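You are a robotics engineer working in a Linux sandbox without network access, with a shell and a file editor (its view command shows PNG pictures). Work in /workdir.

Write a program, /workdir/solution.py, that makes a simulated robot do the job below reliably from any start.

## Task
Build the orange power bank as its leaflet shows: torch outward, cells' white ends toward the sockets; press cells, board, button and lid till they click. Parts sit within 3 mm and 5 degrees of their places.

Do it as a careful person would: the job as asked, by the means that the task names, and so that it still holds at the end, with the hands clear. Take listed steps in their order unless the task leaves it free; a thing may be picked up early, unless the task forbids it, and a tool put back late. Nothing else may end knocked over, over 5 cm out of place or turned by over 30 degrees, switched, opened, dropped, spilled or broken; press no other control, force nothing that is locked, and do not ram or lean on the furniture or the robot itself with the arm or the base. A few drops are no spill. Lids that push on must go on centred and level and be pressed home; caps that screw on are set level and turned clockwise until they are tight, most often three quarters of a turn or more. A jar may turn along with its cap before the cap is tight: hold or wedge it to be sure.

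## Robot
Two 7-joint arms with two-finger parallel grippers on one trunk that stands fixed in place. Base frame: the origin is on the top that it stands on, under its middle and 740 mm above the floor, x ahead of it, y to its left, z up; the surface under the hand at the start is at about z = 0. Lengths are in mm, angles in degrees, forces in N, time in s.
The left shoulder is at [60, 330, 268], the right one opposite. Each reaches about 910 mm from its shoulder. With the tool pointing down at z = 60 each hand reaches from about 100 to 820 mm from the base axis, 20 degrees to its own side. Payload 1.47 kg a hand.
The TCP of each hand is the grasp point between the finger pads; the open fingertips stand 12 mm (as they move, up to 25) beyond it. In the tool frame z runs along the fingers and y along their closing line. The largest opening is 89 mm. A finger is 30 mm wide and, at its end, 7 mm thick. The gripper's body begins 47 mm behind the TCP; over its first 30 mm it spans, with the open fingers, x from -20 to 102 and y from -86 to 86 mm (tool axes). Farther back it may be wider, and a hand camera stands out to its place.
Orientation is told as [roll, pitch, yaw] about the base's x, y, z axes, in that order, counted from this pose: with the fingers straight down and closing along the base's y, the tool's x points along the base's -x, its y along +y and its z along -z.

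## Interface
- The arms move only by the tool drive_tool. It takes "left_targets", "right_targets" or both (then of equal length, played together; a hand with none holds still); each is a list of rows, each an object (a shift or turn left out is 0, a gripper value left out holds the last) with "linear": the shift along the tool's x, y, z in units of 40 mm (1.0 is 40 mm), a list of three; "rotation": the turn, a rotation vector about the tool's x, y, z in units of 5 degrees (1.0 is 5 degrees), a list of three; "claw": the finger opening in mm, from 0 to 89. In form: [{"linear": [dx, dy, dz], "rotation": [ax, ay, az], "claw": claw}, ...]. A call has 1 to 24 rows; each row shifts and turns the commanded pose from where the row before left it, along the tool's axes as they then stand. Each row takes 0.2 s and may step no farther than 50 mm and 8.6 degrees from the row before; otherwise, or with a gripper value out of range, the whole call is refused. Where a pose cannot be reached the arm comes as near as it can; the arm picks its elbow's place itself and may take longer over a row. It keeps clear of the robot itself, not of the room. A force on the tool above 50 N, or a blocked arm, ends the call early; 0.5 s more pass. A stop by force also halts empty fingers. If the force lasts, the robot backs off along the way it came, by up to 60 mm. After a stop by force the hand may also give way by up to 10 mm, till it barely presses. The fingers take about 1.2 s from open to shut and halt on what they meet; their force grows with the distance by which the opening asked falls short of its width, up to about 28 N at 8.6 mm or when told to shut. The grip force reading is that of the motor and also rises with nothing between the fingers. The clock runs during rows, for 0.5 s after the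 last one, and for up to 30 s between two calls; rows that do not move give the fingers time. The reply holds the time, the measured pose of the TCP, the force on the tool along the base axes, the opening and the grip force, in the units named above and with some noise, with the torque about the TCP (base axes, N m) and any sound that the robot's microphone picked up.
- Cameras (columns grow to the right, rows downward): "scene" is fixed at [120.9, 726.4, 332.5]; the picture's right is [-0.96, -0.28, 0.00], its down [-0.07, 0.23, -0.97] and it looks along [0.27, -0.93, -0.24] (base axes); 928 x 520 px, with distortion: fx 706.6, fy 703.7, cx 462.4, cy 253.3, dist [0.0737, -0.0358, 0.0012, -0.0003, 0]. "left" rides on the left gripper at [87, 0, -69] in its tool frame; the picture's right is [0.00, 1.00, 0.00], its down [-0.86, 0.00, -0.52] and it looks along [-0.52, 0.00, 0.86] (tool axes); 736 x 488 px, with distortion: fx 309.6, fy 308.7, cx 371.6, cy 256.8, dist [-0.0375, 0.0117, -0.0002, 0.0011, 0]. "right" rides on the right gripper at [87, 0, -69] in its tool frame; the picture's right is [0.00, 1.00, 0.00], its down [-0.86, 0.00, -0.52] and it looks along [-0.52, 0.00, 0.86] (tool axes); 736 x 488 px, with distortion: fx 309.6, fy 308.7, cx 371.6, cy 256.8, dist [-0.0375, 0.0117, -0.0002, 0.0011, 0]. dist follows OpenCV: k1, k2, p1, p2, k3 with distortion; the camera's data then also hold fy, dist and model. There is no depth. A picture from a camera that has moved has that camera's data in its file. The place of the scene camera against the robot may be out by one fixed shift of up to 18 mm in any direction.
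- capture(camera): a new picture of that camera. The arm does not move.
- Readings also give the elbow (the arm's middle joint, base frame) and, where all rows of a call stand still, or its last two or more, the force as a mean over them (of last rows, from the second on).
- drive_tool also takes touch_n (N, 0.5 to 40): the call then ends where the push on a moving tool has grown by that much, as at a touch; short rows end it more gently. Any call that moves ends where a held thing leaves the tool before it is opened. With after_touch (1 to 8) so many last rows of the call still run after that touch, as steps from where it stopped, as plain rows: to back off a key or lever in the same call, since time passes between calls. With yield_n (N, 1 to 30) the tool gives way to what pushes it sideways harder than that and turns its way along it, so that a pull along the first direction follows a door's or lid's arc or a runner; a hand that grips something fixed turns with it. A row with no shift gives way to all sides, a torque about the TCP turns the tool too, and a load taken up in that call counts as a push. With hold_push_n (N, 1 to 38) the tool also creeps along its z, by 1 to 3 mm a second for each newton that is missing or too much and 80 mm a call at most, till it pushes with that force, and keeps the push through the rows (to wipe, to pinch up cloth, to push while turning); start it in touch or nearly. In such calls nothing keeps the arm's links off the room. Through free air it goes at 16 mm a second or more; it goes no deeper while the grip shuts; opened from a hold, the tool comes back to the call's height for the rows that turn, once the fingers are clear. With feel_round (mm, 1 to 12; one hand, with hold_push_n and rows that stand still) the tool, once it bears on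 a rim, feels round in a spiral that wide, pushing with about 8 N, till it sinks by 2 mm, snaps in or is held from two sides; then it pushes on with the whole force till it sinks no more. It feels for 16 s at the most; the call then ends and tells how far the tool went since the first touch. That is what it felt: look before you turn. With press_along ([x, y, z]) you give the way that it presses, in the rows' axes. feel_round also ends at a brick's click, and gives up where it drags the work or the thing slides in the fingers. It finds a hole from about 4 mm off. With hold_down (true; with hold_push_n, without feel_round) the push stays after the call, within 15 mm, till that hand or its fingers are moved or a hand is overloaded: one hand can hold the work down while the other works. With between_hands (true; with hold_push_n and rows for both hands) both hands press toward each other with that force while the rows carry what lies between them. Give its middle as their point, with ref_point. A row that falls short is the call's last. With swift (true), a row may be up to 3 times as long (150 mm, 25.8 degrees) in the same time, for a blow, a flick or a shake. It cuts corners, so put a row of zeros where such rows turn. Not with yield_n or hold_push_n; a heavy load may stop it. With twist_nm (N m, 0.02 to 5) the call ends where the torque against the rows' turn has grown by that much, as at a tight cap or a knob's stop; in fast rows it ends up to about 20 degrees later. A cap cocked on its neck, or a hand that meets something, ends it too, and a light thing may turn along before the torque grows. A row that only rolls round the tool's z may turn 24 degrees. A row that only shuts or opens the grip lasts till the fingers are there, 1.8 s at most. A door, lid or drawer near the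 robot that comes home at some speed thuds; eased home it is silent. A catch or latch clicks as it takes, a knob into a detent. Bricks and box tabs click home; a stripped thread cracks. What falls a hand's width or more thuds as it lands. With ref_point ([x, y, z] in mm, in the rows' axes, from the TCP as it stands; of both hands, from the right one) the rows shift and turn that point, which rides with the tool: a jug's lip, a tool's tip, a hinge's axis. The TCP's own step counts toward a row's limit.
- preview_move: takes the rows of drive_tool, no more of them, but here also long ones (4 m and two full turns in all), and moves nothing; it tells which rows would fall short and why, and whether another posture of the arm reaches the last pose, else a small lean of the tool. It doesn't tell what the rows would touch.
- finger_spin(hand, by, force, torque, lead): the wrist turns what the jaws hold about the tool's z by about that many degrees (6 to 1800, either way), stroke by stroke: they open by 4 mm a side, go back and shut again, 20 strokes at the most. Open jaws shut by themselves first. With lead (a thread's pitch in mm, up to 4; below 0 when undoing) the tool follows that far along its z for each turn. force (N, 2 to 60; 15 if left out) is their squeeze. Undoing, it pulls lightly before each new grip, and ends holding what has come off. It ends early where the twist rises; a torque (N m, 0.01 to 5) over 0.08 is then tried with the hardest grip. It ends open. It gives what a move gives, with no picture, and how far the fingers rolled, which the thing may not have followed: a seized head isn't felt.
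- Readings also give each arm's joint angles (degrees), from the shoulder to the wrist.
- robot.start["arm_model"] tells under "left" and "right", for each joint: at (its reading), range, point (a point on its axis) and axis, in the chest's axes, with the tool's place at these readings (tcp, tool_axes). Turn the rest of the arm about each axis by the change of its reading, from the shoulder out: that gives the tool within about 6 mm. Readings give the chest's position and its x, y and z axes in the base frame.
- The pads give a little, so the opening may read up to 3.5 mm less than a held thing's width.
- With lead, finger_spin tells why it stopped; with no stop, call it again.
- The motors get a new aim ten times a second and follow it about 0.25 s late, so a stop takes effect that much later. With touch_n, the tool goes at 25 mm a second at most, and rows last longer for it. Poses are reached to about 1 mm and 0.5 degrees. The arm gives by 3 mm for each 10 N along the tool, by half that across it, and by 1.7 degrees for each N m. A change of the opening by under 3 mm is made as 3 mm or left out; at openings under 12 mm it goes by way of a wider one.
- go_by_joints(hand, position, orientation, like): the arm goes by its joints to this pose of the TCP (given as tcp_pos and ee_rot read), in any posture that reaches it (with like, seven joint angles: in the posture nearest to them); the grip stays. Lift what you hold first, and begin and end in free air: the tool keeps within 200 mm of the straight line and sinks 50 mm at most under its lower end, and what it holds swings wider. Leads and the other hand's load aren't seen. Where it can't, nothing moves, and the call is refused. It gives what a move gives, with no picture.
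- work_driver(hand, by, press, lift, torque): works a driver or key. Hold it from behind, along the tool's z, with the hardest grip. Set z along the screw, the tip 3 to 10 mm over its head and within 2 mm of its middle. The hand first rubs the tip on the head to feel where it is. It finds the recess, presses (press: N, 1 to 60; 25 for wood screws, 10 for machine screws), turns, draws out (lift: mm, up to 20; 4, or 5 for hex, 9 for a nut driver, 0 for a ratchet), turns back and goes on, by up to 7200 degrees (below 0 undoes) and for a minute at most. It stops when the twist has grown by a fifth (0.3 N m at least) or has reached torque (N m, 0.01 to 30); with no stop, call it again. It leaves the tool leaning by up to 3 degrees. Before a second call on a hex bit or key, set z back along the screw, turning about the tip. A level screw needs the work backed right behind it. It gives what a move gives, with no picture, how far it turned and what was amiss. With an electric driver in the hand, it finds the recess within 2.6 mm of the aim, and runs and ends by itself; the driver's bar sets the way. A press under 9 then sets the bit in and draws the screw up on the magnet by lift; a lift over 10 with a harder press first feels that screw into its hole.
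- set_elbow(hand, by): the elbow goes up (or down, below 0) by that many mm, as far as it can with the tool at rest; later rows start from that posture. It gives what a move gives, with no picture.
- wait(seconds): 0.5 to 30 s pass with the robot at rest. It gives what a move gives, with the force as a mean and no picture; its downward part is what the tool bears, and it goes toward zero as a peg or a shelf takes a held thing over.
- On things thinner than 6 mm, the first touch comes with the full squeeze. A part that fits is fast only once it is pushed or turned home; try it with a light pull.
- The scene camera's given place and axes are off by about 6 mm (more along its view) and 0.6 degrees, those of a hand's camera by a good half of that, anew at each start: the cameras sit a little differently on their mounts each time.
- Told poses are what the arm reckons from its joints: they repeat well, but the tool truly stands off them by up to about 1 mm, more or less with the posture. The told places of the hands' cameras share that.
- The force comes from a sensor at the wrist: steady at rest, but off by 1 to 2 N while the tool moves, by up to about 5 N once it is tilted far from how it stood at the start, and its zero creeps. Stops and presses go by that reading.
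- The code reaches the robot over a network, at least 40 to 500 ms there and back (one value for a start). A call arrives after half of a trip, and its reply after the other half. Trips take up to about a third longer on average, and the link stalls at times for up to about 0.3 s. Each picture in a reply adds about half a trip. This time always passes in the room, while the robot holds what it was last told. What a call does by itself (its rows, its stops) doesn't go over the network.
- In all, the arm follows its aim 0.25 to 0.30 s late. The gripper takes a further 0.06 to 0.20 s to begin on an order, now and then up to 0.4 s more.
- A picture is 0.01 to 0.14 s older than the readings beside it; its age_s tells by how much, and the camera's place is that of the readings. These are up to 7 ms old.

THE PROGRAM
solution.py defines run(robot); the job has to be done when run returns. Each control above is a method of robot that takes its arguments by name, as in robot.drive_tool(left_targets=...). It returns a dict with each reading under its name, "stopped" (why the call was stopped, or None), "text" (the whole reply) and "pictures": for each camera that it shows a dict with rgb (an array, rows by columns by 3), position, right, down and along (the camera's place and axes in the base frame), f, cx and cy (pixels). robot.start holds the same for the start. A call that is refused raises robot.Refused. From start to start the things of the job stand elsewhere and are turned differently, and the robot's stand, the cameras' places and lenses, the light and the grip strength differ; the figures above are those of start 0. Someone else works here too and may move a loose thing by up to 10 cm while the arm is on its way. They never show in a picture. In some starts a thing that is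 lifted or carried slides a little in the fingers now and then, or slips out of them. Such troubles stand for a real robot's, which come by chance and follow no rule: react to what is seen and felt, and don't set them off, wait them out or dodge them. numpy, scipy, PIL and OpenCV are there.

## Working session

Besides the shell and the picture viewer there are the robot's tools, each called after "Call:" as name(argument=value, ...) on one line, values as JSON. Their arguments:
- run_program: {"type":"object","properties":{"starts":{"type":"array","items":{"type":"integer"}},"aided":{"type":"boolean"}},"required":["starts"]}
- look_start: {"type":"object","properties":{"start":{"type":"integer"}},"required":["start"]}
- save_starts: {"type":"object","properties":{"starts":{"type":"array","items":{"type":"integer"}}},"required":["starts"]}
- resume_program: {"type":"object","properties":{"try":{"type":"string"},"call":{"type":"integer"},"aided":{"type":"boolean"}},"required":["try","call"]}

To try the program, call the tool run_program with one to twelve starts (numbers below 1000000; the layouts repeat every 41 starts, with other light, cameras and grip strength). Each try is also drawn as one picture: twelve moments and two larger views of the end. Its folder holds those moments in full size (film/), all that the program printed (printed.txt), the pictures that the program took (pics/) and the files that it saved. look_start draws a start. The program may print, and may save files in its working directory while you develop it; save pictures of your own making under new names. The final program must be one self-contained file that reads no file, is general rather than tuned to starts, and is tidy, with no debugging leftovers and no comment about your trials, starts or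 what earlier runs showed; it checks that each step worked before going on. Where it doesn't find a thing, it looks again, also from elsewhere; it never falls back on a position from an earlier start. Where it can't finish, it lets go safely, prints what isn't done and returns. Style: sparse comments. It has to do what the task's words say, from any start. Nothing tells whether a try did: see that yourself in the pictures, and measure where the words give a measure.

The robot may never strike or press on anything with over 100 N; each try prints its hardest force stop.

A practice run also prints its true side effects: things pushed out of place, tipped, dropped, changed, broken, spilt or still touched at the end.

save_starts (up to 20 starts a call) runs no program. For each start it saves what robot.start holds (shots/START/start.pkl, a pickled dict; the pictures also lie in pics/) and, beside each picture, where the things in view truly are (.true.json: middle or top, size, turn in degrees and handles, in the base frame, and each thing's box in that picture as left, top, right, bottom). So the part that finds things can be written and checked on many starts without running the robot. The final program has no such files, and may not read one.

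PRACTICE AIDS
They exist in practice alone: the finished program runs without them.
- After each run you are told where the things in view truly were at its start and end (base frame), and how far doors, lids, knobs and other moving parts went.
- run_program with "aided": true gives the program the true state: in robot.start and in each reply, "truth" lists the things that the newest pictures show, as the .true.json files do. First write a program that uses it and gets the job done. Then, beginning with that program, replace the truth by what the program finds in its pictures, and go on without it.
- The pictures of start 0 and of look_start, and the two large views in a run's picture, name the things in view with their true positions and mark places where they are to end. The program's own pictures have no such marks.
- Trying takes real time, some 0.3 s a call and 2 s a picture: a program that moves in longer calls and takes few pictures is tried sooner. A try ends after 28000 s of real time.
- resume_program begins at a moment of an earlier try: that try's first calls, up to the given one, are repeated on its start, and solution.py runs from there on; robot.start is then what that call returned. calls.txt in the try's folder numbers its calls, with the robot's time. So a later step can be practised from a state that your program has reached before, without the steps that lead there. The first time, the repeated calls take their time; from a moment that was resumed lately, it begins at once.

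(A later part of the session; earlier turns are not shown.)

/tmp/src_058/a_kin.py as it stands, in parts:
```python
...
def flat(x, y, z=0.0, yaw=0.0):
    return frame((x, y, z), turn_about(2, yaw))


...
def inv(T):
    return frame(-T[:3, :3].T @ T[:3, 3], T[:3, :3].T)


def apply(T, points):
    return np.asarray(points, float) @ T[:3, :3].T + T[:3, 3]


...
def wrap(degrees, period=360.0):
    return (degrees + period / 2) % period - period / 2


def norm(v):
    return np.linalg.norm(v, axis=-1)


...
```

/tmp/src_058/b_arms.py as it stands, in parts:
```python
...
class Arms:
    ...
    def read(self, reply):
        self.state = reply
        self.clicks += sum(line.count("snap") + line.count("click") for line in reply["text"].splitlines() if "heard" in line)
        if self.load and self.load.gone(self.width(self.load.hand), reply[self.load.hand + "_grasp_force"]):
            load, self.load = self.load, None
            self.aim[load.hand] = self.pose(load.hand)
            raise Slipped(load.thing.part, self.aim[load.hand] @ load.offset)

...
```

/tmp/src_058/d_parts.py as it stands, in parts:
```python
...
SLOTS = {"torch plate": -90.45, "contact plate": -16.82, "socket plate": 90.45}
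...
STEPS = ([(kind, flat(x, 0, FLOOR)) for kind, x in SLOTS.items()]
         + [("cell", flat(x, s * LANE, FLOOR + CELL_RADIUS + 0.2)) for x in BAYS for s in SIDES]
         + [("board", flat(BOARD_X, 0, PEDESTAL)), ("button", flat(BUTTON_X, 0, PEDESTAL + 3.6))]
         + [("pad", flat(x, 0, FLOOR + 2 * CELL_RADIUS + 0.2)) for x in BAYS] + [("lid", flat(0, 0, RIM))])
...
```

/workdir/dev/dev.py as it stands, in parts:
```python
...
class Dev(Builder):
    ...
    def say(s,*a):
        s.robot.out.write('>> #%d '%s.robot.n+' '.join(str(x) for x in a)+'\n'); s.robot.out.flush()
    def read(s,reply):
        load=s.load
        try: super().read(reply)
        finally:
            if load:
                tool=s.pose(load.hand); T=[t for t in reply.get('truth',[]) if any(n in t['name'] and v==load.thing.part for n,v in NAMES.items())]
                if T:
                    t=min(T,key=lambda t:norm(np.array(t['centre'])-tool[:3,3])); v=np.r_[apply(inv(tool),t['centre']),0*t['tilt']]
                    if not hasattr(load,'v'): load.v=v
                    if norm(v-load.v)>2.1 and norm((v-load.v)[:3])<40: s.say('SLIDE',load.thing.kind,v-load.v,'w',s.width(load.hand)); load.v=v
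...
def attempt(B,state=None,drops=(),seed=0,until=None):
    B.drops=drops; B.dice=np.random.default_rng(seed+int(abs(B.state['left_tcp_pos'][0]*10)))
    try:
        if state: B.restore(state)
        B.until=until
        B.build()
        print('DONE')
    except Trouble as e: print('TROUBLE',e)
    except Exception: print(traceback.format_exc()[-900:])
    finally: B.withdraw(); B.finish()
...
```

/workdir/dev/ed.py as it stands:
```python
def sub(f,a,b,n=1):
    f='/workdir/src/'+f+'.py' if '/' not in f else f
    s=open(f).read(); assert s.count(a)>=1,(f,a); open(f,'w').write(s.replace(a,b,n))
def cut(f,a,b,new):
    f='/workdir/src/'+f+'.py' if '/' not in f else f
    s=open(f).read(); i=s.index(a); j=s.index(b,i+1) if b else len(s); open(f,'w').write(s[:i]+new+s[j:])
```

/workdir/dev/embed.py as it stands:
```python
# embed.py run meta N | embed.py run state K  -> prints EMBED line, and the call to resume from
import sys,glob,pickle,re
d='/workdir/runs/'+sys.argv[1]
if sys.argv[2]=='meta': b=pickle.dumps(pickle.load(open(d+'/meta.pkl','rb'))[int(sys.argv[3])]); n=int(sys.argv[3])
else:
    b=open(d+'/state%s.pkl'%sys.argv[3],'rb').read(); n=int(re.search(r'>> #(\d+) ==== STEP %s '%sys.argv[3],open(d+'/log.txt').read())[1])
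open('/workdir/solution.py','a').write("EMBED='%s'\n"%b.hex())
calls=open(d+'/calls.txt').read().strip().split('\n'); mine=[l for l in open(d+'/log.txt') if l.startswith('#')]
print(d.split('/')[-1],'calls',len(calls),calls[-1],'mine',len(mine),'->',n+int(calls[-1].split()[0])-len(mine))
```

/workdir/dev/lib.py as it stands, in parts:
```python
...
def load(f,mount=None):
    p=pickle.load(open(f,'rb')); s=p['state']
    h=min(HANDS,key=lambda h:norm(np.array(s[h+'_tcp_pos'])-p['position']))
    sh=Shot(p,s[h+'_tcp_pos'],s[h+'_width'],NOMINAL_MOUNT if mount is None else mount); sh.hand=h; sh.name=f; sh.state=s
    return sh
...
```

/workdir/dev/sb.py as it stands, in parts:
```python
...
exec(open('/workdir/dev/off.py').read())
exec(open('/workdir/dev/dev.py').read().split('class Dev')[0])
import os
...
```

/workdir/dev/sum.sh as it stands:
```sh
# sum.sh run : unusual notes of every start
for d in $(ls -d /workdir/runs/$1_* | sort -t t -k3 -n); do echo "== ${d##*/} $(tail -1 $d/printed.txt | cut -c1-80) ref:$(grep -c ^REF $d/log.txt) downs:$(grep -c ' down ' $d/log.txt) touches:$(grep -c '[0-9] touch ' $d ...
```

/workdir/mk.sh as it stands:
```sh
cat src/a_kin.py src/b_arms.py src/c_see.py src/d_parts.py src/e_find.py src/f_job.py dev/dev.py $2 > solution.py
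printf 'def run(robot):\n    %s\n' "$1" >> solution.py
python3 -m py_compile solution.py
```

Call:
run_program(starts=[136,137,138,139,140,141,142,164,165,166,167,168], aided=true)

```text
start 136: the program ran to its end; ended at 730 s after 513 calls; force stops 0; side effects: none; picture: runs/059_start136/film.png
truly, at the start (base frame, mm): orange bank shell middle [309.0, -130.0, 6.0], turned -84.0 degrees; white torch plate middle [256.0, -257.0, 15.0], turned -89.0 degrees; blue contact plate middle [256.0, -295.0, 15.0], turned -89.0 degrees; black socket plate middle [257.0, -333.0, 15.0], turned -89.0 degrees; grey foam pad middle [413.0, -298.0, 15.0], turned -88.0 degrees; grey foam pad middle [475.0, -295.0, 15.0], turned -88.0 degrees; green battery cell middle [169.0, -139.0, 9.0], turned -113.0 degrees; green battery cell middle [165.0, -217.0, 9.0], turned -26.0 degrees; green battery cell middle [99.0, 48.0, 9.0], turned 109.0 degrees; green battery cell middle [470.0, -32.0, 9.0], turned -89.0 degrees; red power board middle [331.0, -306.0, 17.0], turned -86.0 degrees; yellow push button middle [303.0, -379.0, 7.0], turned -65.0 degrees; orange bank lid middle [402.0, -137.0, 7.0], turned -96.0 degrees; grey plate rest middle [256.0, -295.0, 5.0], turned -89.0 degrees; power board rest middle [331.0, -305.0, 7.0], turned -86.0 degrees; leaflet middle [619.0, -111.0, 133.0], turned -89.0 degrees
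truly, at the end (base frame, mm): orange bank shell middle [307.0, -133.0, 6.0], turned -83.0 degrees; blue contact plate middle [305.0, -118.0, 14.0], turned -83.0 degrees; black socket plate middle [318.0, -224.0, 14.0], turned -83.0 degrees; grey foam pad middle [300.0, -80.0, 23.0], turned -83.0 degrees; grey foam pad middle [309.0, -153.0, 23.0], turned -83.0 degrees; green battery cell middle [290.0, -82.0, 12.0], turned -83.0 degrees; green battery cell middle [298.0, -154.0, 12.0], turned -83.0 degrees; green battery cell middle [320.0, -151.0, 12.0], turned -83.0 degrees; green battery cell middle [312.0, -79.0, 12.0], turned -83.0 degrees; red power board middle [315.0, -204.0, 14.0], turned -83.0 degrees; yellow push button middle [314.0, -196.0, 21.0], turned -168.0 degrees; orange bank lid middle [307.0, -133.0, 20.0], turned -83.0 degrees; purple back cover middle [325.0, 450.0, 35.0], turned -90.0 degrees; leaflet middle [619.0, 450.0, 133.0], turned -90.0 degrees; clamped phone middle [329.0, 450.0, 19.0], turned -90.0 degrees; red scrap tray middle [380.0, 605.0, 10.0], turned -90.0 degrees
DONE

start 137: the program ran to its end; ended at 1024 s after 661 calls; force stops 0; side effects: none; picture: runs/059_start137/film.png
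truly, at the start (base frame, mm): orange bank shell middle [302.0, -113.0, 6.0], turned -81.0 degrees; white torch plate middle [275.0, -258.0, 15.0], turned -92.0 degrees; blue contact plate middle [274.0, -296.0, 15.0], turned -92.0 degrees; black socket plate middle [273.0, -333.0, 15.0], turned -92.0 degrees; grey foam pad middle [410.0, -319.0, 15.0], turned -91.0 degrees; grey foam pad middle [472.0, -320.0, 15.0], turned -91.0 degrees; green battery cell middle [121.0, 38.0, 9.0], turned -146.0 degrees; green battery cell middle [443.0, -26.0, 9.0], turned 30.0 degrees; green battery cell middle [456.0, -162.0, 9.0], turned -53.0 degrees; green battery cell middle [130.0, -151.0, 9.0], turned 63.0 degrees; red power board middle [345.0, -281.0, 17.0], turned -90.0 degrees; yellow push button middle [236.0, -187.0, 7.0], turned 153.0 degrees; orange bank lid middle [313.0, 145.0, 7.0], turned -7.0 degrees; foam pad rest middle [441.0, -319.0, 7.0], turned -91.0 degrees; power board rest middle [345.0, -280.0, 7.0], turned -90.0 degrees; grey plate rest middle [274.0, -296.0, 5.0], turned -92.0 degrees
truly, at the end (base frame, mm): orange bank shell middle [302.0, -115.0, 6.0], turned -81.0 degrees; white torch plate middle [289.0, -25.0, 14.0], turned -81.0 degrees; blue contact plate middle [300.0, -98.0, 14.0], turned -81.0 degrees; black socket plate middle [316.0, -203.0, 14.0], turned -81.0 degrees; grey foam pad middle [294.0, -62.0, 23.0], turned 99.0 degrees; green battery cell middle [316.0, -132.0, 12.0], turned -81.0 degrees; green battery cell middle [305.0, -60.0, 12.0], turned -81.0 degrees; green battery cell middle [283.0, -64.0, 12.0], turned -81.0 degrees; green battery cell middle [294.0, -135.0, 12.0], turned -81.0 degrees; red power board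 middle [313.0, -185.0, 14.0], turned -81.0 degrees; yellow push button middle [312.0, -177.0, 21.0], turned 119.0 degrees; orange bank lid middle [302.0, -115.0, 20.0], turned -81.0 degrees; purple back cover middle [325.0, 450.0, 35.0], turned -90.0 degrees; leaflet middle [619.0, 450.0, 133.0], turned -90.0 degrees; clamped phone middle [329.0, 450.0, 19.0], turned -90.0 degrees
DONE

start 138: the program ran to its end; ended at 1062 s after 663 calls; force stops 0; side effects: none; picture: runs/059_start138/film.png
truly, at the start (base frame, mm): orange bank shell middle [125.0, -138.0, 6.0], turned -100.0 degrees; white torch plate middle [241.0, -241.0, 15.0], turned -90.0 degrees; blue contact plate middle [241.0, -279.0, 15.0], turned -90.0 degrees; black socket plate middle [241.0, -317.0, 15.0], turned -90.0 degrees; grey foam pad middle [324.0, -378.0, 15.0], turned -107.0 degrees; grey foam pad middle [384.0, -397.0, 15.0], turned -107.0 degrees; green battery cell middle [201.0, -22.0, 9.0], turned 83.0 degrees; green battery cell middle [231.0, -166.0, 9.0], turned -116.0 degrees; green battery cell middle [303.0, 133.0, 9.0], turned -50.0 degrees; green battery cell middle [372.0, -154.0, 9.0], turned 55.0 degrees; red power board middle [428.0, -259.0, 17.0], turned -120.0 degrees; yellow push button middle [149.0, -258.0, 7.0], turned 1.0 degrees; orange bank lid middle [405.0, -41.0, 7.0], turned 5.0 degrees; leaflet middle [620.0, -116.0, 133.0], turned -92.0 degrees; white cell rest middle [305.0, 45.0, 3.0], turned -90.0 degrees; foam pad rest middle [354.0, -387.0, 7.0], turned -107.0 degrees
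truly, at the end (base frame, mm): orange bank shell middle [86.0, -141.0, 6.0], turned -145.0 degrees; red power board middle [27.0, -181.0, 14.0], turned -145.0 degrees; yellow push button middle [34.0, -177.0, 21.0], turned 157.0 degrees; orange bank lid middle [86.0, -141.0, 20.0], turned -145.0 degrees; purple back cover middle [325.0, 450.0, 35.0], turned -90.0 degrees; leaflet middle [619.0, 450.0, 133.0], turned -90.0 degrees; clamped phone middle [329.0, 450.0, 19.0], turned -90.0 degrees; red scrap tray middle [380.0, 605.0, 10.0], turned -90.0 degrees
DONE

start 139: the program ran to its end; ended at 870 s after 597 calls; force stops 0; side effects: none; picture: runs/059_start139/film.png
truly, at the start (base frame, mm): orange bank shell middle [361.0, -339.0, 6.0], turned -100.0 degrees; white torch plate middle [147.0, -425.0, 15.0], turned -92.0 degrees; blue contact plate middle [145.0, -463.0, 15.0], turned -92.0 degrees; black socket plate middle [143.0, -501.0, 15.0], turned -92.0 degrees; grey foam pad middle [412.0, -515.0, 15.0], turned -94.0 degrees; grey foam pad middle [474.0, -519.0, 15.0], turned -94.0 degrees; green battery cell middle [271.0, -237.0, 9.0], turned -1.0 degrees; green battery cell middle [186.0, -354.0, 9.0], turned 31.0 degrees; green battery cell middle [163.0, -221.0, 9.0], turned -76.0 degrees; green battery cell middle [256.0, -60.0, 9.0], turned -26.0 degrees; red power board middle [237.0, -424.0, 17.0], turned -81.0 degrees; yellow push button middle [297.0, -549.0, 7.0], turned 133.0 degrees; orange bank lid middle [353.0, -626.0, 7.0], turned -12.0 degrees; white cell rest middle [305.0, -155.0, 3.0], turned -90.0 degrees; grey plate rest middle [145.0, -463.0, 5.0], turned -92.0 degrees; power board rest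 middle [237.0, -424.0, 7.0], turned -81.0 degrees
truly, at the end (base frame, mm): orange bank shell middle [358.0, -340.0, 6.0], turned -101.0 degrees; white torch plate middle [375.0, -252.0, 14.0], turned -101.0 degrees; blue contact plate middle [361.0, -324.0, 14.0], turned -101.0 degrees; black socket plate middle [341.0, -428.0, 14.0], turned -101.0 degrees; green battery cell middle [357.0, -286.0, 12.0], turned -101.0 degrees; green battery cell middle [365.0, -361.0, 12.0], turned -101.0 degrees; green battery cell middle [343.0, -357.0, 12.0], turned -101.0 degrees; green battery cell middle [379.0, -290.0, 12.0], turned -101.0 degrees; red power board middle [344.0, -410.0, 14.0], turned -101.0 degrees; yellow push button middle [346.0, -402.0, 21.0], turned 161.0 degrees; orange bank lid middle [358.0, -340.0, 20.0], turned -101.0 degrees; port board rest middle [265.0, 385.0, 7.0], turned -90.0 degrees; leaflet middle [619.0, 250.0, 133.0], turned -90.0 degrees
DONE

start 140: the program ran to its end; ended at 750 s after 565 calls; force stops 0; side effects: none; picture: runs/059_start140/film.png
truly, at the start (base frame, mm): orange bank shell middle [358.0, -394.0, 6.0], turned -178.0 degrees; white torch plate middle [177.0, -440.0, 15.0], turned -103.0 degrees; blue contact plate middle [169.0, -477.0, 15.0], turned -103.0 degrees; black socket plate middle [160.0, -514.0, 15.0], turned -103.0 degrees; grey foam pad middle [434.0, -552.0, 15.0], turned -77.0 degrees; grey foam pad middle [494.0, -538.0, 15.0], turned -77.0 degrees; green battery cell middle [329.0, -238.0, 9.0], turned -150.0 degrees; green battery cell middle [329.0, -38.0, 9.0], turned 103.0 degrees; green battery cell middle [432.0, -76.0, 9.0], turned 162.0 degrees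; green battery cell middle [201.0, -286.0, 9.0], turned -4.0 degrees; red power board middle [318.0, -511.0, 17.0], turned -88.0 degrees; yellow push button middle [488.0, -433.0, 7.0], turned 77.0 degrees; orange bank lid middle [449.0, -229.0, 7.0], turned -79.0 degrees; grey plate rest middle [169.0, -477.0, 5.0], turned -103.0 degrees; power board rest middle [318.0, -510.0, 7.0], turned -88.0 degrees; leaflet middle [618.0, -254.0, 133.0], turned -91.0 degrees
truly, at the end (base frame, mm): orange bank shell middle [358.0, -394.0, 6.0], turned -179.0 degrees; white torch plate middle [448.0, -393.0, 14.0], turned -179.0 degrees; blue contact plate middle [374.0, -394.0, 14.0], turned -179.0 degrees; black socket plate middle [269.0, -395.0, 14.0], turned -179.0 degrees; grey foam pad middle [411.0, -393.0, 23.0], turned -180.0 degrees; grey foam pad middle [339.0, -394.0, 23.0], turned 0.0 degrees; green battery cell middle [411.0, -382.0, 12.0], turned -179.0 degrees; green battery cell middle [339.0, -405.0, 12.0], turned -179.0 degrees; green battery cell middle [411.0, -404.0, 12.0], turned -179.0 degrees; green battery cell middle [339.0, -383.0, 12.0], turned -179.0 degrees; red power board middle [287.0, -395.0, 14.0], turned -178.0 degrees; yellow push button middle [295.0, -395.0, 21.0], turned 57.0 degrees; orange bank lid middle [358.0, -394.0, 20.0], turned -179.0 degrees; red scrap tray middle [380.0, 405.0, 10.0], turned -90.0 degrees; port board rest middle [265.0, 385.0, 7.0], turned -90.0 degrees; purple back cover middle [325.0, 250.0, 35.0], turned -90.0 degrees
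DONE

start 141: the program ran to its end; ended at 808 s after 564 calls; force stops 0; side effects: none; picture: runs/059_start141/film.png
truly, at the start (base frame, mm): orange bank shell middle [293.0, -115.0, 6.0], turned 122.0 degrees; white torch plate middle [241.0, -271.0, 15.0], turned -97.0 degrees; blue contact plate middle [237.0, -309.0, 15.0], turned -97.0 degrees; black socket plate middle [232.0, -346.0, 15.0], turned -97.0 degrees; grey foam pad middle [320.0, -407.0, 15.0], turned -61.0 degrees; grey foam pad middle [374.0, -377.0, 15.0], turned -61.0 degrees; green battery cell middle [346.0, 171.0, 9.0], turned -156.0 degrees; green battery cell middle [163.0, 32.0, 9.0], turned 84.0 degrees; green battery cell middle [456.0, 55.0, 9.0], turned 39.0 degrees; red power board middle [361.0, -284.0, 17.0], turned -92.0 degrees; yellow push button middle [489.0, -164.0, 7.0], turned -70.0 degrees; orange bank lid middle [413.0, -138.0, 7.0], turned -85.0 degrees; white cell rest middle [305.0, 45.0, 3.0], turned -90.0 degrees; foam pad rest middle [347.0, -392.0, 7.0], turned -61.0 degrees; power board rest middle [361.0, -283.0, 7.0], turned -92.0 degrees; leaflet middle [619.0, -146.0, 133.0], turned -88.0 degrees
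truly, at the end (base frame, mm): orange bank shell middle [294.0, -113.0, 6.0], turned 121.0 degrees; white torch plate middle [341.0, -190.0, 14.0], turned 121.0 degrees; blue contact plate middle [303.0, -127.0, 14.0], turned 121.0 degrees; black socket plate middle [247.0, -36.0, 14.0], turned 121.0 degrees; grey foam pad middle [322.0, -159.0, 23.0], turned -59.0 degrees; green battery cell middle [331.0, -153.0, 12.0], turned 121.0 degrees; green battery cell middle [275.0, -103.0, 12.0], turned 121.0 degrees; green battery cell middle [294.0, -91.0, 12.0], turned 121.0 degrees; green battery cell middle [312.0, -164.0, 12.0], turned 121.0 degrees; red power board middle [257.0, -52.0, 14.0], turned 122.0 degrees; yellow push button middle [261.0, -59.0, 21.0], turned -144.0 degrees; orange bank lid middle [294.0, -113.0, 20.0], turned 121.0 degrees; leaflet middle [619.0, 450.0, 133.0], turned -90.0 degrees
DONE

start 142: the program ran to its end; ended at 1076 s after 744 calls; force stops 0; side effects: none; picture: runs/059_start142/film.png
truly, at the start (base frame, mm): orange bank shell middle [130.0, -109.0, 6.0], turned 95.0 degrees; white torch plate middle [263.0, -256.0, 15.0], turned -102.0 degrees; blue contact plate middle [255.0, -293.0, 15.0], turned -102.0 degrees; black socket plate middle [247.0, -330.0, 15.0], turned -102.0 degrees; grey foam pad middle [413.0, -331.0, 15.0], turned -85.0 degrees; grey foam pad middle [475.0, -326.0, 15.0], turned -85.0 degrees; green battery cell middle [355.0, 120.0, 9.0], turned -8.0 degrees; green battery cell middle [267.0, -66.0, 9.0], turned 39.0 degrees; green battery cell middle [252.0, 69.0, 13.0], turned -153.0 degrees; green battery cell middle [454.0, 83.0, 9.0], turned -121.0 degrees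; red power board middle [352.0, -147.0, 17.0], turned -107.0 degrees; yellow push button middle [364.0, -54.0, 7.0], turned 130.0 degrees; orange bank lid middle [472.0, -130.0, 7.0], turned -96.0 degrees; foam pad rest middle [444.0, -328.0, 7.0], turned -85.0 degrees; leaflet middle [619.0, -130.0, 133.0], turned -90.0 degrees; power board rest middle [352.0, -146.0, 7.0], turned -107.0 degrees
truly, at the end (base frame, mm): orange bank shell middle [149.0, -107.0, 6.0], turned 94.0 degrees; red power board middle [144.0, -36.0, 14.0], turned 95.0 degrees; yellow push button middle [144.0, -45.0, 21.0], turned 87.0 degrees; orange bank lid middle [149.0, -107.0, 20.0], turned 94.0 degrees; purple back cover middle [325.0, 450.0, 35.0], turned -90.0 degrees; leaflet middle [619.0, 450.0, 133.0], turned -90.0 degrees; clamped phone middle [329.0, 450.0, 19.0], turned -90.0 degrees; red scrap tray middle [380.0, 605.0, 10.0], turned -90.0 degrees
DONE

start 164: the program ran to its end; ended at 1001 s after 628 calls; force stops 0; side effects: none; picture: runs/059_start164/film.png
truly, at the start (base frame, mm): orange bank shell middle [265.0, -91.0, 6.0], turned -22.0 degrees; white torch plate middle [197.0, -272.0, 15.0], turned -84.0 degrees; blue contact plate middle [201.0, -310.0, 15.0], turned -84.0 degrees; black socket plate middle [204.0, -348.0, 15.0], turned -84.0 degrees; grey foam pad middle [414.0, -305.0, 15.0], turned -90.0 degrees; grey foam pad middle [476.0, -305.0, 15.0], turned -90.0 degrees; green battery cell middle [274.0, 172.0, 9.0], turned -159.0 degrees; green battery cell middle [124.0, -39.0, 9.0], turned 173.0 degrees; green battery cell middle [203.0, -30.0, 9.0], turned -18.0 degrees; green battery cell middle [360.0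, 73.0, 9.0], turned -111.0 degrees; red power board middle [299.0, -207.0, 17.0], turned -82.0 degrees; yellow push button middle [342.0, -269.0, 7.0], turned -123.0 degrees; orange bank lid middle [449.0, -81.0, 7.0], turned -71.0 degrees; foam pad rest middle [445.0, -305.0, 7.0], turned -90.0 degrees; leaflet middle [615.0, -147.0, 133.0], turned -91.0 degrees; power board rest middle [299.0, -206.0, 7.0], turned -82.0 degrees
truly, at the end (base frame, mm): orange bank shell middle [269.0, -88.0, 6.0], turned -22.0 degrees; white torch plate middle [185.0, -53.0, 14.0], turned -22.0 degrees; blue contact plate middle [254.0, -82.0, 14.0], turned -22.0 degrees; black socket plate middle [353.0, -122.0, 14.0], turned -22.0 degrees; grey foam pad middle [220.0, -68.0, 23.0], turned 158.0 degrees; green battery cell middle [224.0, -57.0, 12.0], turned -22.0 degrees; green battery cell middle [291.0, -85.0, 12.0], turned -22.0 degrees; green battery cell middle [282.0, -105.0, 12.0], turned -22.0 degrees; green battery cell middle [215.0, -78.0, 12.0], turned -22.0 degrees; red power board middle [335.0, -115.0, 14.0], turned -21.0 degrees; yellow push button middle [327.0, -112.0, 21.0], turned 179.0 degrees; orange bank lid middle [269.0, -88.0, 20.0], turned -22.0 degrees; purple back cover middle [325.0, 450.0, 35.0], turned -90.0 degrees; leaflet middle [619.0, 450.0, 133.0], turned -90.0 degrees; clamped phone middle [329.0, 450.0, 19.0], turned -90.0 degrees; red scrap tray middle [380.0, 605.0, 10.0], turned -90.0 degrees
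DONE

start 165: the program ran to its end; ended at 854 s after 598 calls; force stops 0; side effects: none; picture: runs/059_start165/film.png
truly, at the start (base frame, mm): orange bank shell middle [266.0, -167.0, 6.0], turned -5.0 degrees; white torch plate middle [227.0, -338.0, 15.0], turned -99.0 degrees; blue contact plate middle [221.0, -375.0, 15.0], turned -99.0 degrees; black socket plate middle [216.0, -413.0, 15.0], turned -99.0 degrees; grey foam pad middle [418.0, -359.0, 15.0], turned -87.0 degrees; grey foam pad middle [480.0, -357.0, 15.0], turned -87.0 degrees; green battery cell middle [277.0, -263.0, 9.0], turned 17.0 degrees; green battery cell middle [475.0, -51.0, 9.0], turned 105.0 degrees; green battery cell middle [164.0, 18.0, 9.0], turned -40.0 degrees; green battery cell middle [260.0, 78.0, 9.0], turned 175.0 degrees; red power board middle [321.0, -345.0, 17.0], turned -76.0 degrees; yellow push button middle [450.0, -472.0, 7.0], turned 137.0 degrees; orange bank lid middle [408.0, -182.0, 7.0], turned -89.0 degrees; leaflet middle [622.0, -166.0, 133.0], turned -91.0 degrees; white cell rest middle [305.0, -5.0, 3.0], turned -90.0 degrees; power board rest middle [321.0, -344.0, 7.0], turned -76.0 degrees
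truly, at the end (base frame, mm): orange bank shell middle [268.0, -163.0, 6.0], turned -5.0 degrees; red power board middle [339.0, -169.0, 14.0], turned -4.0 degrees; yellow push button middle [331.0, -169.0, 21.0], turned 89.0 degrees; orange bank lid middle [268.0, -163.0, 20.0], turned -5.0 degrees; purple back cover middle [325.0, 400.0, 35.0], turned -90.0 degrees; leaflet middle [619.0, 400.0, 133.0], turned -90.0 degrees; clamped phone middle [329.0, 400.0, 19.0], turned -90.0 degrees
DONE

start 166: the program ran to its end; ended at 1649 s after 1277 calls; force stops 0; side effects: none; picture: runs/059_start166/film.png
truly, at the start (base frame, mm): orange bank shell middle [125.0, -162.0, 6.0], turned -100.0 degrees; white torch plate middle [257.0, -269.0, 15.0], turned -96.0 degrees; blue contact plate middle [253.0, -307.0, 15.0], turned -96.0 degrees; black socket plate middle [249.0, -345.0, 15.0], turned -96.0 degrees; grey foam pad middle [359.0, -370.0, 15.0], turned -95.0 degrees; grey foam pad middle [421.0, -376.0, 15.0], turned -95.0 degrees; green battery cell middle [419.0, -67.0, 9.0], turned 85.0 degrees; green battery cell middle [155.0, 92.0, 9.0], turned -54.0 degrees; green battery cell middle [248.0, -189.0, 9.0], turned 109.0 degrees; green battery cell middle [308.0, -117.0, 9.0], turned -85.0 degrees; red power board middle [435.0, -191.0, 17.0], turned -71.0 degrees; yellow push button middle [371.0, -277.0, 7.0], turned -64.0 degrees; orange bank lid middle [453.0, 148.0, 7.0], turned 15.0 degrees; foam pad rest middle [390.0, -373.0, 7.0], turned -95.0 degrees; leaflet middle [619.0, -130.0, 133.0], turned -90.0 degrees; grey plate rest middle [253.0, -307.0, 5.0], turned -96.0 degrees
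truly, at the end (base frame, mm): orange bank shell middle [184.0, -117.0, 6.0], turned -87.0 degrees; white torch plate middle [179.0, -26.0, 14.0], turned -87.0 degrees; blue contact plate middle [183.0, -100.0, 14.0], turned -87.0 degrees; grey foam pad middle [181.0, -62.0, 23.0], turned 93.0 degrees; green battery cell middle [173.0, -136.0, 12.0], turned -87.0 degrees; green battery cell middle [196.0, -135.0, 12.0], turned -87.0 degrees; green battery cell middle [192.0, -63.0, 12.0], turned -87.0 degrees; green battery cell middle [170.0, -64.0, 12.0], turned -87.0 degrees; yellow push button middle [187.0, -180.0, 21.0], turned 109.0 degrees; orange bank lid middle [184.0, -117.0, 20.0], turned -87.0 degrees; purple back cover middle [325.0, 450.0, 35.0], turned -90.0 degrees; leaflet middle [619.0, 450.0, 133.0], turned -90.0 degrees; clamped phone middle [329.0, 450.0, 19.0], turned -90.0 degrees
DONE

start 167: the program ran to its end; ended at 991 s after 597 calls; force stops 0; side effects: none; picture: runs/059_start167/film.png
truly, at the start (base frame, mm): orange bank shell middle [236.0, -368.0, 6.0], turned 42.0 degrees; white torch plate middle [219.0, -506.0, 15.0], turned -103.0 degrees; blue contact plate middle [210.0, -543.0, 15.0], turned -103.0 degrees; black socket plate middle [202.0, -580.0, 15.0], turned -103.0 degrees; grey foam pad middle [364.0, -555.0, 15.0], turned -90.0 degrees; grey foam pad middle [426.0, -555.0, 15.0], turned -90.0 degrees; green battery cell middle [81.0, -501.0, 9.0], turned 65.0 degrees; green battery cell middle [277.0, -89.0, 9.0], turned 140.0 degrees; green battery cell middle [434.0, -458.0, 9.0], turned -94.0 degrees; red power board middle [295.0, -539.0, 17.0], turned -93.0 degrees; yellow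 push button middle [214.0, -647.0, 7.0], turned -47.0 degrees; orange bank lid middle [372.0, -382.0, 7.0], turned -89.0 degrees; leaflet middle [569.0, 200.0, 133.0], turned -90.0 degrees; grey plate rest middle [210.0, -543.0, 5.0], turned -103.0 degrees; power board rest middle [295.0, -539.0, 7.0], turned -93.0 degrees; purple back cover middle [275.0, 200.0, 35.0], turned -90.0 degrees
truly, at the end (base frame, mm): orange bank shell middle [247.0, -362.0, 6.0], turned 44.0 degrees; white torch plate middle [182.0, -425.0, 14.0], turned 44.0 degrees; blue contact plate middle [236.0, -374.0, 14.0], turned 44.0 degrees; black socket plate middle [313.0, -300.0, 14.0], turned 44.0 degrees; grey foam pad middle [209.0, -399.0, 23.0], turned 44.0 degrees; grey foam pad middle [261.0, -349.0, 23.0], turned 44.0 degrees; green battery cell middle [269.0, -357.0, 12.0], turned 44.0 degrees; green battery cell middle [253.0, -341.0, 12.0], turned 44.0 degrees; green battery cell middle [201.0, -391.0, 12.0], turned 44.0 degrees; green battery cell middle [217.0, -407.0, 12.0], turned 44.0 degrees; red power board middle [299.0, -313.0, 14.0], turned 45.0 degrees; yellow push button middle [293.0, -319.0, 21.0], turned -63.0 degrees; orange bank lid middle [247.0, -362.0, 20.0], turned 44.0 degrees; red scrap tray middle [330.0, 355.0, 10.0], turned -90.0 degrees; leaflet middle [569.0, 200.0, 133.0], turned -90.0 degrees; port board rest middle [215.0, 335.0, 7.0], turned -90.0 degrees
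DONE

start 168: the program ran to its end; ended at 914 s after 629 calls; force stops 0; side effects: none; picture: runs/059_start168/film.png
truly, at the start (base frame, mm): orange bank shell middle [328.0, -119.0, 6.0], turned -89.0 degrees; white torch plate middle [192.0, -199.0, 15.0], turned -87.0 degrees; blue contact plate middle [194.0, -237.0, 15.0], turned -87.0 degrees; black socket plate middle [196.0, -275.0, 15.0], turned -87.0 degrees; grey foam pad middle [408.0, -188.0, 15.0], turned -86.0 degrees; grey foam pad middle [470.0, -184.0, 15.0], turned -86.0 degrees; green battery cell middle [334.0, 22.0, 13.0], turned 128.0 degrees; green battery cell middle [153.0, -58.0, 9.0], turned -143.0 degrees; green battery cell middle [245.0, -129.0, 9.0], turned 59.0 degrees; green battery cell middle [169.0, 106.0, 9.0], turned -1.0 degrees; red power board middle [292.0, -309.0, 17.0], turned -63.0 degrees; yellow push button middle [130.0, -222.0, 7.0], turned 35.0 degrees; orange bank lid middle [455.0, 23.0, 7.0], turned -93.0 degrees; leaflet middle [619.0, -130.0, 133.0], turned -90.0 degrees; foam pad rest middle [439.0, -186.0, 7.0], turned -86.0 degrees; white cell rest middle [333.0, 42.0, 3.0], turned -87.0 degrees
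truly, at the end (base frame, mm): orange bank shell middle [324.0, -124.0, 6.0], turned -88.0 degrees; red power board middle [326.0, -195.0, 14.0], turned -91.0 degrees; yellow push button middle [326.0, -187.0, 21.0], turned -81.0 degrees; orange bank lid middle [324.0, -124.0, 20.0], turned -88.0 degrees; purple back cover middle [325.0, 450.0, 35.0], turned -90.0 degrees; leaflet middle [619.0, 450.0, 133.0], turned -90.0 degrees; clamped phone middle [329.0, 450.0, 19.0], turned -90.0 degrees; red scrap tray middle [380.0, 605.0, 10.0], turned -90.0 degrees
DONE
```

```bash
cd /workdir; H=60 sh dev/sum.sh 059 | grep -v -E "would fall short|relay none|tool went since|slid |SLIDE|held thing left" | cut -c1-130 | uniq -c -f1 | cut -c5-; cat > dev/endcheck.py <<'E'
# endcheck.py run : true places of all parts in the shell's frame, at the last pictures that show them
exec(open('/workdir/dev/lib.py').read())
NM={'torch plate':'torch plate','contact plate':'contact plate','socket plate':'socket plate','battery cell':'cell','red power board':'board','push button':'button','grey foam pad':'pad','bank lid':'lid'}
for d in sorted(glob.glob('/workdir/runs/%s_*'%sys.argv[1]),key=lambda d:int(d.split('start')[-1])):
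    m=pickle.load(open(d+'/meta.pkl','rb')); res={}
    for k in sorted(m):
        T=m[k]['truth']; sh=[t for t in T if 'bank shell' in t['name']]
        if not sh: continue
        S=flat(*sh[0]['centre'][:2],0,sh[0]['yaw'])
        for i,(kind,seat) in enumerate(STEPS[:-1]):
            c=[t for t in T if any(n in t['name'] and v==kind for n,v in NM.items())]
            for t in c:
                p=apply(inv(S@seat),t['centre'])
                if norm(p[:2])<10: res[i]=(max(abs(p[0]),0),abs(p[1]),abs(wrap(t['yaw']-sh[0]['yaw'],{'pad':180,'button':1}.get(kind,360))),t['tilt'] if kind!='cell' else 0,max(m)-k)
    print(d.split('/')[-1],' '.join('%s %.1f/%.0f%s'%(STEPS[i][0][:2],np.hypot(*r[:2]),max(r[2],r[3]),'(old %d)'%r[4] if r[4]>25 else '') for i,r in sorted(res.items())),'MISSING' if len(res)<11 else '')
E
python3 dev/endcheck.py 057; python3 dev/endcheck.py 059
```

```text
  1 == 059_start136 DONE ref:0 downs:12 touches:7
  1 == 059_start137 DONE ref:0 downs:12 touches:7
  1 #44 again the torch plate slipped out of the fingers
  2 #231 again the cell slipped out of the fingers
  1 #472 again the button is not where it was
  1 == 059_start138 DONE ref:5 downs:20 touches:6
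  1 #27 stock 3 1 {'torch plate': 1, 'contact plate': 1, 'socket plate': 1}
  1 #41 plan shell -40 0 -45 left cost 32 price 0 [ 123.22 -137.48] lift 0.0
  1 #144 again the left hand cannot come down there
  1 #165 again the right hand cannot come down there
  1 #165 plan relay left cost 68 price 0 [ 240.15 -316.57] lift 0.0
  2 #443 again the left hand cannot come down there
  1 #457 again the right hand cannot come down there
  1 #457 plan relay left cost 104 price 31 [ 147.97 -257.43] lift 0.0
  1 == 059_start139 DONE ref:3 downs:13 touches:7
  1 #470 again the pad lies askew
  1 == 059_start140 DONE ref:5 downs:13 touches:7
  1 #452 plan relay right cost 161 price 80 [ 493.56 -537.19] lift 0.0
  1 == 059_start141 DONE ref:3 downs:14 touches:7
  1 #476 again the pad lies askew
  1 == 059_start142 DONE ref:2 downs:15 touches:7
  1 #26 plan shell 20 0 0 left cost 15 price 0 [ 129.33 -109.86] lift 0.0
  1 #106 again the contact plate slipped out of the fingers
  1 #123 plan relay left cost 46 price 0 [ 204.26 -246.67] lift 0.0
  1 #153 plan relay up left cost 297 price 187 [ 225. -146.] lift 0.0
  1 #182 again the contact plate slipped out of the fingers
  1 #204 plan relay left cost 41 price 0 [ 224.23 -136.54] lift 0.0
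  1 #232 plan relay up left cost 297 price 187 [ 225. -146.] lift 0.0
  1 #331 again the socket plate slipped out of the fingers
  1 == 059_start164 DONE ref:3 downs:14 touches:8
  1 #151 again the fingers met something on their way to the cell
  1 #301 plan relay left cost 51 price 19 [204.01 -27.49] lift 0.0
  1 #406 again the board does not click
  1 == 059_start165 DONE ref:0 downs:12 touches:6
  1 #181 again the cell slipped out of the fingers
  1 #206 stock 7 1 {'cell': 1}
  1 == 059_start166 DONE ref:178 downs:20 touches:9
  1 #27 plan shell 20 20 15 left cost 44 price 30 [ 125.54 -162.1 ] lift 0.0
  1 #296 again the cell slipped out of the fingers
  1 #396 again the board lies askew
  1 #396 plan relay left cost 48 price 14 [ 150.48 -212.33] lift 0.0
  1 #483 again the button slipped out of the fingers
  1 #582 again the button does not click
  1 #582 plan relay left cost 38 price 0 [ 148.39 -201.08] lift 0.0
  1 #595 again the fingers have no room beside the button
  1 #642 again the button had to be pushed clear
  1 #678 again the button cannot be brought to its place
  1 == 059_start167 DONE ref:3 downs:15 touches:7
  1 == 059_start168 DONE ref:1 downs:12 touches:7
  1 #117 again the socket plate slipped out of the fingers
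  1 #332 again the cell slipped out of the fingers
  1 #553 again the lid slipped out of the fingers
057_start98 to 0.8/0 co 0.6/0 so 0.8/8 ce 0.3/0 ce 0.1/0 ce 0.4/0 ce 0.3/0 bo 0.7/0 bu 0.1/0 pa 0.1/0 pa 0.7/0 
057_start125 to 0.7/0 co 0.3/7 so 0.7/1 ce 0.3/0 ce 0.5/0 ce 0.3/1 ce 0.8/0 bo 0.4/1 bu 0.6/0 pa 0.3/0 pa 0.7/0 
057_start126 to 0.2/0 co 0.7/0 so 1.0/0 ce 0.5/0 ce 0.2/0 ce 0.6/0 ce 0.6/0 bo 0.6/0 bu 0.7/0 pa 1.2/0 pa 0.5/0 
057_start127 to 0.9/0 co 0.9/0 so 0.6/0 ce 1.2/0 ce 0.5/0 ce 0.6/0 ce 0.2/0 bo 0.7/1 bu 0.2/0 pa 1.1/1 pa 0.5/0 
057_start128 to 0.6/0 co 0.5/180 so 0.6/0 ce 0.8/0 ce 0.3/0 ce 1.1/0 ce 0.6/0 bo 0.4/0 bu 0.5/0 pa 0.6/0 pa 0.7/0 
057_start129 to 0.6/0 co 0.6/180 so 1.3/8 ce 0.2/0 ce 0.3/0 ce 0.9/0 ce 1.1/0 bo 0.2/1 bu 0.8/0 pa 1.7/0 pa 0.5/0 
057_start130 to 0.7/0 co 0.5/0 so 0.7/1 ce 0.4/0 ce 0.4/0 ce 0.7/0 ce 0.8/0 bo 1.0/1 bu 0.9/0 pa 0.6/0 pa 0.8/0 
057_start131 to 0.8/0 co 0.3/0 so 0.8/0 ce 1.1/0 ce 0.8/0 ce 0.7/0 ce 0.6/0 bo 0.6/0 bu 0.1/0 pa 1.3/1 pa 1.6/2 
059_start136 to 1.0/0 co 0.7/7 so 0.2/0 ce 0.9/0 ce 1.1/0 ce 0.7/0 ce 1.0/0 bo 1.3/0 bu 0.9/0 pa 1.4/0 pa 0.5/0 
059_start137 to 0.7/0 co 0.7/0 so 1.8/8 ce 0.8/0 ce 1.1/0 ce 1.4/0 ce 1.1/0 bo 1.4/0 bu 0.9/0 pa 0.9/0 pa 0.2/0 
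059_start138 to 0.9/0 co 0.7/0 so 0.2/0 ce 1.1/0 ce 0.4/0 ce 0.3/0 ce 0.6/0 bo 0.6/0 bu 0.4/0 pa 0.6/0 pa 0.8/0 
059_start139 to 0.3/0 co 0.6/0 so 0.8/8 ce 0.3/0 ce 0.1/0 ce 0.4/0 ce 0.3/0 bo 0.4/0 bu 0.1/0 pa 0.9/0 pa 1.1/0 
059_start140 to 1.5/0 co 0.9/0 so 0.7/8 ce 0.2/0 ce 0.3/0 ce 0.4/0 ce 0.5/0 bo 0.5/1 bu 0.1/0 pa 1.0/1 pa 0.6/1 
059_start141 to 0.6/0 co 0.8/0 so 0.7/0 ce 0.3/0 ce 0.8/0 ce 0.6/0 ce 1.1/0 bo 0.4/1 bu 0.5/0 pa 0.9/0 pa 0.3/0 
059_start142 to 0.7/0 co 0.3/180 so 0.7/0 ce 0.9/0 ce 1.4/0 ce 1.2/0 ce 0.8/0 bo 0.4/1 bu 1.1/0 pa 1.1/0 pa 1.4/0 
059_start164 to 0.2/0 co 0.7/0 so 1.1/0 ce 0.8/0 ce 0.2/0 ce 1.0/0 ce 0.2/0 bo 0.4/1 bu 0.6/0 pa 0.9/0 pa 0.7/0 
059_start165 to 1.1/0 co 0.9/0 so 1.3/0 ce 0.5/0 ce 0.3/0 ce 0.9/0 ce 0.7/0 bo 0.4/1 bu 0.5/0 pa 0.4/0 pa 1.8/0 
059_start166 to 0.7/0 co 0.2/0 so 0.8/0 ce 0.6/0 ce 0.5/0 ce 1.0/0 ce 0.9/0 bo 0.9/1 bu 0.3/0 pa 2.0/0 pa 2.8/1 
059_start167 to 0.2/0 co 0.3/0 so 1.3/0 ce 0.6/0 ce 0.2/0 ce 0.9/0 ce 0.6/0 bo 0.9/1 bu 0.9/0 pa 0.2/0 pa 0.5/0 
059_start168 to 0.6/1 co 0.9/1 so 0.7/1 ce 1.0/0 ce 0.3/1 ce 0.4/1 ce 0.6/0 bo 0.9/2 bu 0.9/0 pa 1.5/1 pa 0.9/1 
```

```bash
cd /workdir && cat > dev/tilts.py <<'E'
# tilts.py runs : plates' true tilt over time, with the step under way
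exec(open('/workdir/dev/lib.py').read())
import re
for r in sys.argv[1:]:
  for d in sorted(glob.glob('/workdir/runs/%s*'%r),key=lambda d:int(d.split('start')[-1])):
    try: m=pickle.load(open(d+'/meta.pkl','rb'))
    except Exception: continue
    steps=[(int(a),int(b)) for a,b in re.findall(r'>> #(\d+) ==== STEP (\d+)',open(d+'/log.txt').read())]
    out=''
    for j,(kind,x) in enumerate(SLOTS.items()):
        last=None; seq=[]
        for k in sorted(m):
            T=m[k]['truth']; sh=[t for t in T if 'bank shell' in t['name']]; c=[t for t in T if kind in t['name']]
            if not sh or not c: continue
            p=apply(inv(flat(*sh[0]['centre'][:2],0,sh[0]['yaw'])@flat(x,0)),c[0]['centre'])
            if norm(p[:2])>6 or p[2]>16: continue
            st=max([0]+[b for a,b in steps if a<k]); v=c[0]['tilt']
            if last is None or abs(v-last)>1: seq.append('%d@s%d#%d(%+.1f)'%(v,st,k,p[0])); last=v
        if any(not s.startswith(('0@','1@')) for s in seq): out+=' | '+kind[:2]+' '+' '.join(seq)
    if out: print(d.split('/')[-1],out)
E
python3 dev/tilts.py 053 054 056 057 059; python3 - <<'E'
import pickle
m=pickle.load(open('/workdir/runs/059_start140/meta.pkl','rb'))
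print([t for t in m[max(m)]['truth'] if 'socket' in t['name']])
E
```

```text
053_start82  | so 0@s2#146(-0.6) 8@s11#553(-2.1)
053_start83  | so 0@s2#187(-0.2) 8@s11#589(-1.2)
053_start85  | co 0@s1#139(-0.9) 7@s7#403(+0.5) 0@s8#421(-0.2) | so 0@s2#179(-0.5) 7@s11#571(-1.3)
053_start86  | so 0@s2#143(+0.6) 8@s11#529(-1.4)
053_start87  | co 0@s1#124(-0.7) 7@s11#643(-1.2) | so 0@s2#166(-0.2) 8@s11#643(-1.1)
053_start90  | so 0@s2#177(-0.4) 8@s11#597(-1.4)
053_start91  | co 0@s1#98(-0.2) 7@s7#404(+0.7) 0@s8#450(-0.2) | so 0@s2#173(-0.1) 8@s11#617(-1.0)
054_start83  | so 0@s2#312(-0.2) 8@s11#744(-1.1)
054_start92  | co 0@s1#94(+0.8) 2@s11#510(+0.8) 0@s11#575(+0.8) 4@s11#702(-0.2) 0@s11#768(-0.2) 2@s11#855(-0.2) 0@s11#872(-0.2)
054_start93  | co 0@s1#93(-0.2) 7@s7#331(+0.7) 0@s9#420(-0.2)
056_start101  | so 0@s2#163(-0.2) 8@s11#563(-1.2)
056_start124  | co 0@s1#128(-0.2) 7@s8#542(+0.8) 0@s11#658(-0.2)
056_start125  | to 0@s0#100(+1.0) 5@s7#742(+0.0) | co 0@s1#139(+0.5) 5@s7#742(-0.9) | so 0@s2#177(-1.0) 8@s7#380(-1.2) 0@s7#388(+0.8) 5@s7#433(-0.0) 0@s7#484(+0.2)
057_start98  | so 0@s2#183(-1.0) 8@s11#560(-0.8)
057_start125  | co 0@s1#117(-1.3) 7@s7#404(+0.8) 0@s9#484(-0.3) 7@s11#653(-0.2)
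057_start129  | so 0@s2#342(-0.5) 8@s11#706(-1.3)
059_start136  | co 0@s1#94(-0.3) 7@s11#499(+0.7)
059_start137  | so 0@s2#173(-0.4) 8@s11#649(-1.5)
059_start139  | co 0@s1#126(+0.4) 7@s7#387(+0.5) 0@s9#495(+0.4) | so 0@s2#170(+0.3) 8@s11#581(-0.8)
059_start140  | so 0@s2#165(-0.4) 8@s11#547(-0.4)
059_start141  | co 0@s1#95(+0.2) 2@s10#476(-0.7) 0@s10#499(+0.2)
059_start164  | so 0@s2#133(+0.5) 8@s7#400(-1.1) 0@s7#412(+0.2)
059_start166  | co 0@s1#116(-0.2) 8@s6#301(-1.2) 0@s7#396(-0.2) | so 0@s2#154(+0.8) 4@s7#396(-0.3) 0@s7#429(-1.2) 8@s7#454(-1.3) 0@s8#474(-0.3) 8@s11#1064(-0.4) 0@s11#1085(-0.4)
059_start167  | co 0@s1#129(-0.1) 7@s7#417(+0.5) 0@s11#581(-0.1)
[{'name': 'black socket plate', 'centre': [267.0, -395.0, 14.0], 'size': [2.0, 41.0, 21.0], 'yaw': -179.0, 'tilt': 8, 'foot_top_z': [3.0, 24.0]}]
```

```bash
cd /workdir && python3 - <<'E'
exec(open('/workdir/dev/ed.py').read())
sub('/workdir/dev/dev.py','''    def read(s,reply):
        load=s.load
''','''    tilts={}; verbose=False
    def watch(s,reply):
        T=reply.get('truth',[]); sh=[t for t in T if 'bank shell' in t['name']]
        if not sh: return
        S=flat(*sh[0]['centre'][:2],0,sh[0]['yaw']); out=''
        for kind,x in list(SLOTS.items())+[('bank lid',0)]:
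            for t in T:
                if kind in t['name']:
                    p=apply(inv(S@flat(x,0)),t['centre']); out+=' %s %+.1f %+.1f z%d t%d'%(kind.split()[kind=='bank lid'][:2],p[0],p[1],p[2],t['tilt'])
                    if kind in SLOTS and norm(p[:2])<6 and p[2]<16 and abs(t['tilt']-s.tilts.get(kind,0))>2:
                        s.tilts[kind]=t['tilt']; s.say('TILT',kind,t['tilt'],'x%+.1f'%p[0],'step',len(s.fitted),'shell tilt',sh[0]['tilt'])
        if s.verbose: s.say('TRUE',sh[0]['centre'],sh[0]['tilt'],out)
    def read(s,reply):
        load=s.load; s.watch(reply)
''')
sub('/workdir/dev/dev.py',"        print('DONE')\n","        print('DONE',B.tilts)\n")
E
sh mk.sh 'B=Dev(robot); B.verbose=True; attempt(B,state=1)' && python3 dev/embed.py 059_start140 state 11
```

```text
059_start140 calls 560 560 749.7 s go_by_joints mine 560 -> 507
```

Call:
resume_program(try="059_start140", call=507, aided=true)

```text
start 140: the program ran to its end; ended at 746 s after 54 calls; force stops 0; side effects: none; picture: runs/060_start140/film.png
truly, at the start (base frame, mm): orange bank shell middle [358.0, -394.0, 6.0], turned -178.0 degrees; white torch plate middle [177.0, -440.0, 15.0], turned -103.0 degrees; blue contact plate middle [169.0, -477.0, 15.0], turned -103.0 degrees; black socket plate middle [160.0, -514.0, 15.0], turned -103.0 degrees; grey foam pad middle [434.0, -552.0, 15.0], turned -77.0 degrees; grey foam pad middle [494.0, -538.0, 15.0], turned -77.0 degrees; green battery cell middle [329.0, -238.0, 9.0], turned -150.0 degrees; green battery cell middle [329.0, -38.0, 9.0], turned 103.0 degrees; green battery cell middle [432.0, -76.0, 9.0], turned 162.0 degrees; green battery cell middle [201.0, -286.0, 9.0], turned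 -4.0 degrees; red power board middle [318.0, -511.0, 17.0], turned -88.0 degrees; yellow push button middle [488.0, -433.0, 7.0], turned 77.0 degrees; orange bank lid middle [449.0, -229.0, 7.0], turned -79.0 degrees; grey plate rest middle [169.0, -477.0, 5.0], turned -103.0 degrees; power board rest middle [318.0, -510.0, 7.0], turned -88.0 degrees; leaflet middle [618.0, -254.0, 133.0], turned -91.0 degrees
truly, at the end (base frame, mm): orange bank shell middle [355.0, -395.0, 6.0], turned -179.0 degrees; grey foam pad middle [336.0, -395.0, 23.0], turned 1.0 degrees; green battery cell middle [408.0, -383.0, 12.0], turned -179.0 degrees; green battery cell middle [335.0, -407.0, 12.0], turned -179.0 degrees; green battery cell middle [408.0, -405.0, 12.0], turned -179.0 degrees; yellow push button middle [292.0, -396.0, 21.0], turned 57.0 degrees; orange bank lid middle [355.0, -395.0, 20.0], turned -179.0 degrees; red scrap tray middle [380.0, 405.0, 10.0], turned -90.0 degrees; port board rest middle [265.0, 385.0, 7.0], turned -90.0 degrees; purple back cover middle [325.0, 250.0, 35.0], turned -90.0 degrees; leaflet middle [619.0, 250.0, 133.0], turned -90.0 degrees; clamped phone middle [329.0, 250.0, 19.0], turned -90.0 degrees
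DONE {'torch plate': 0, 'socket plate': 0}
```

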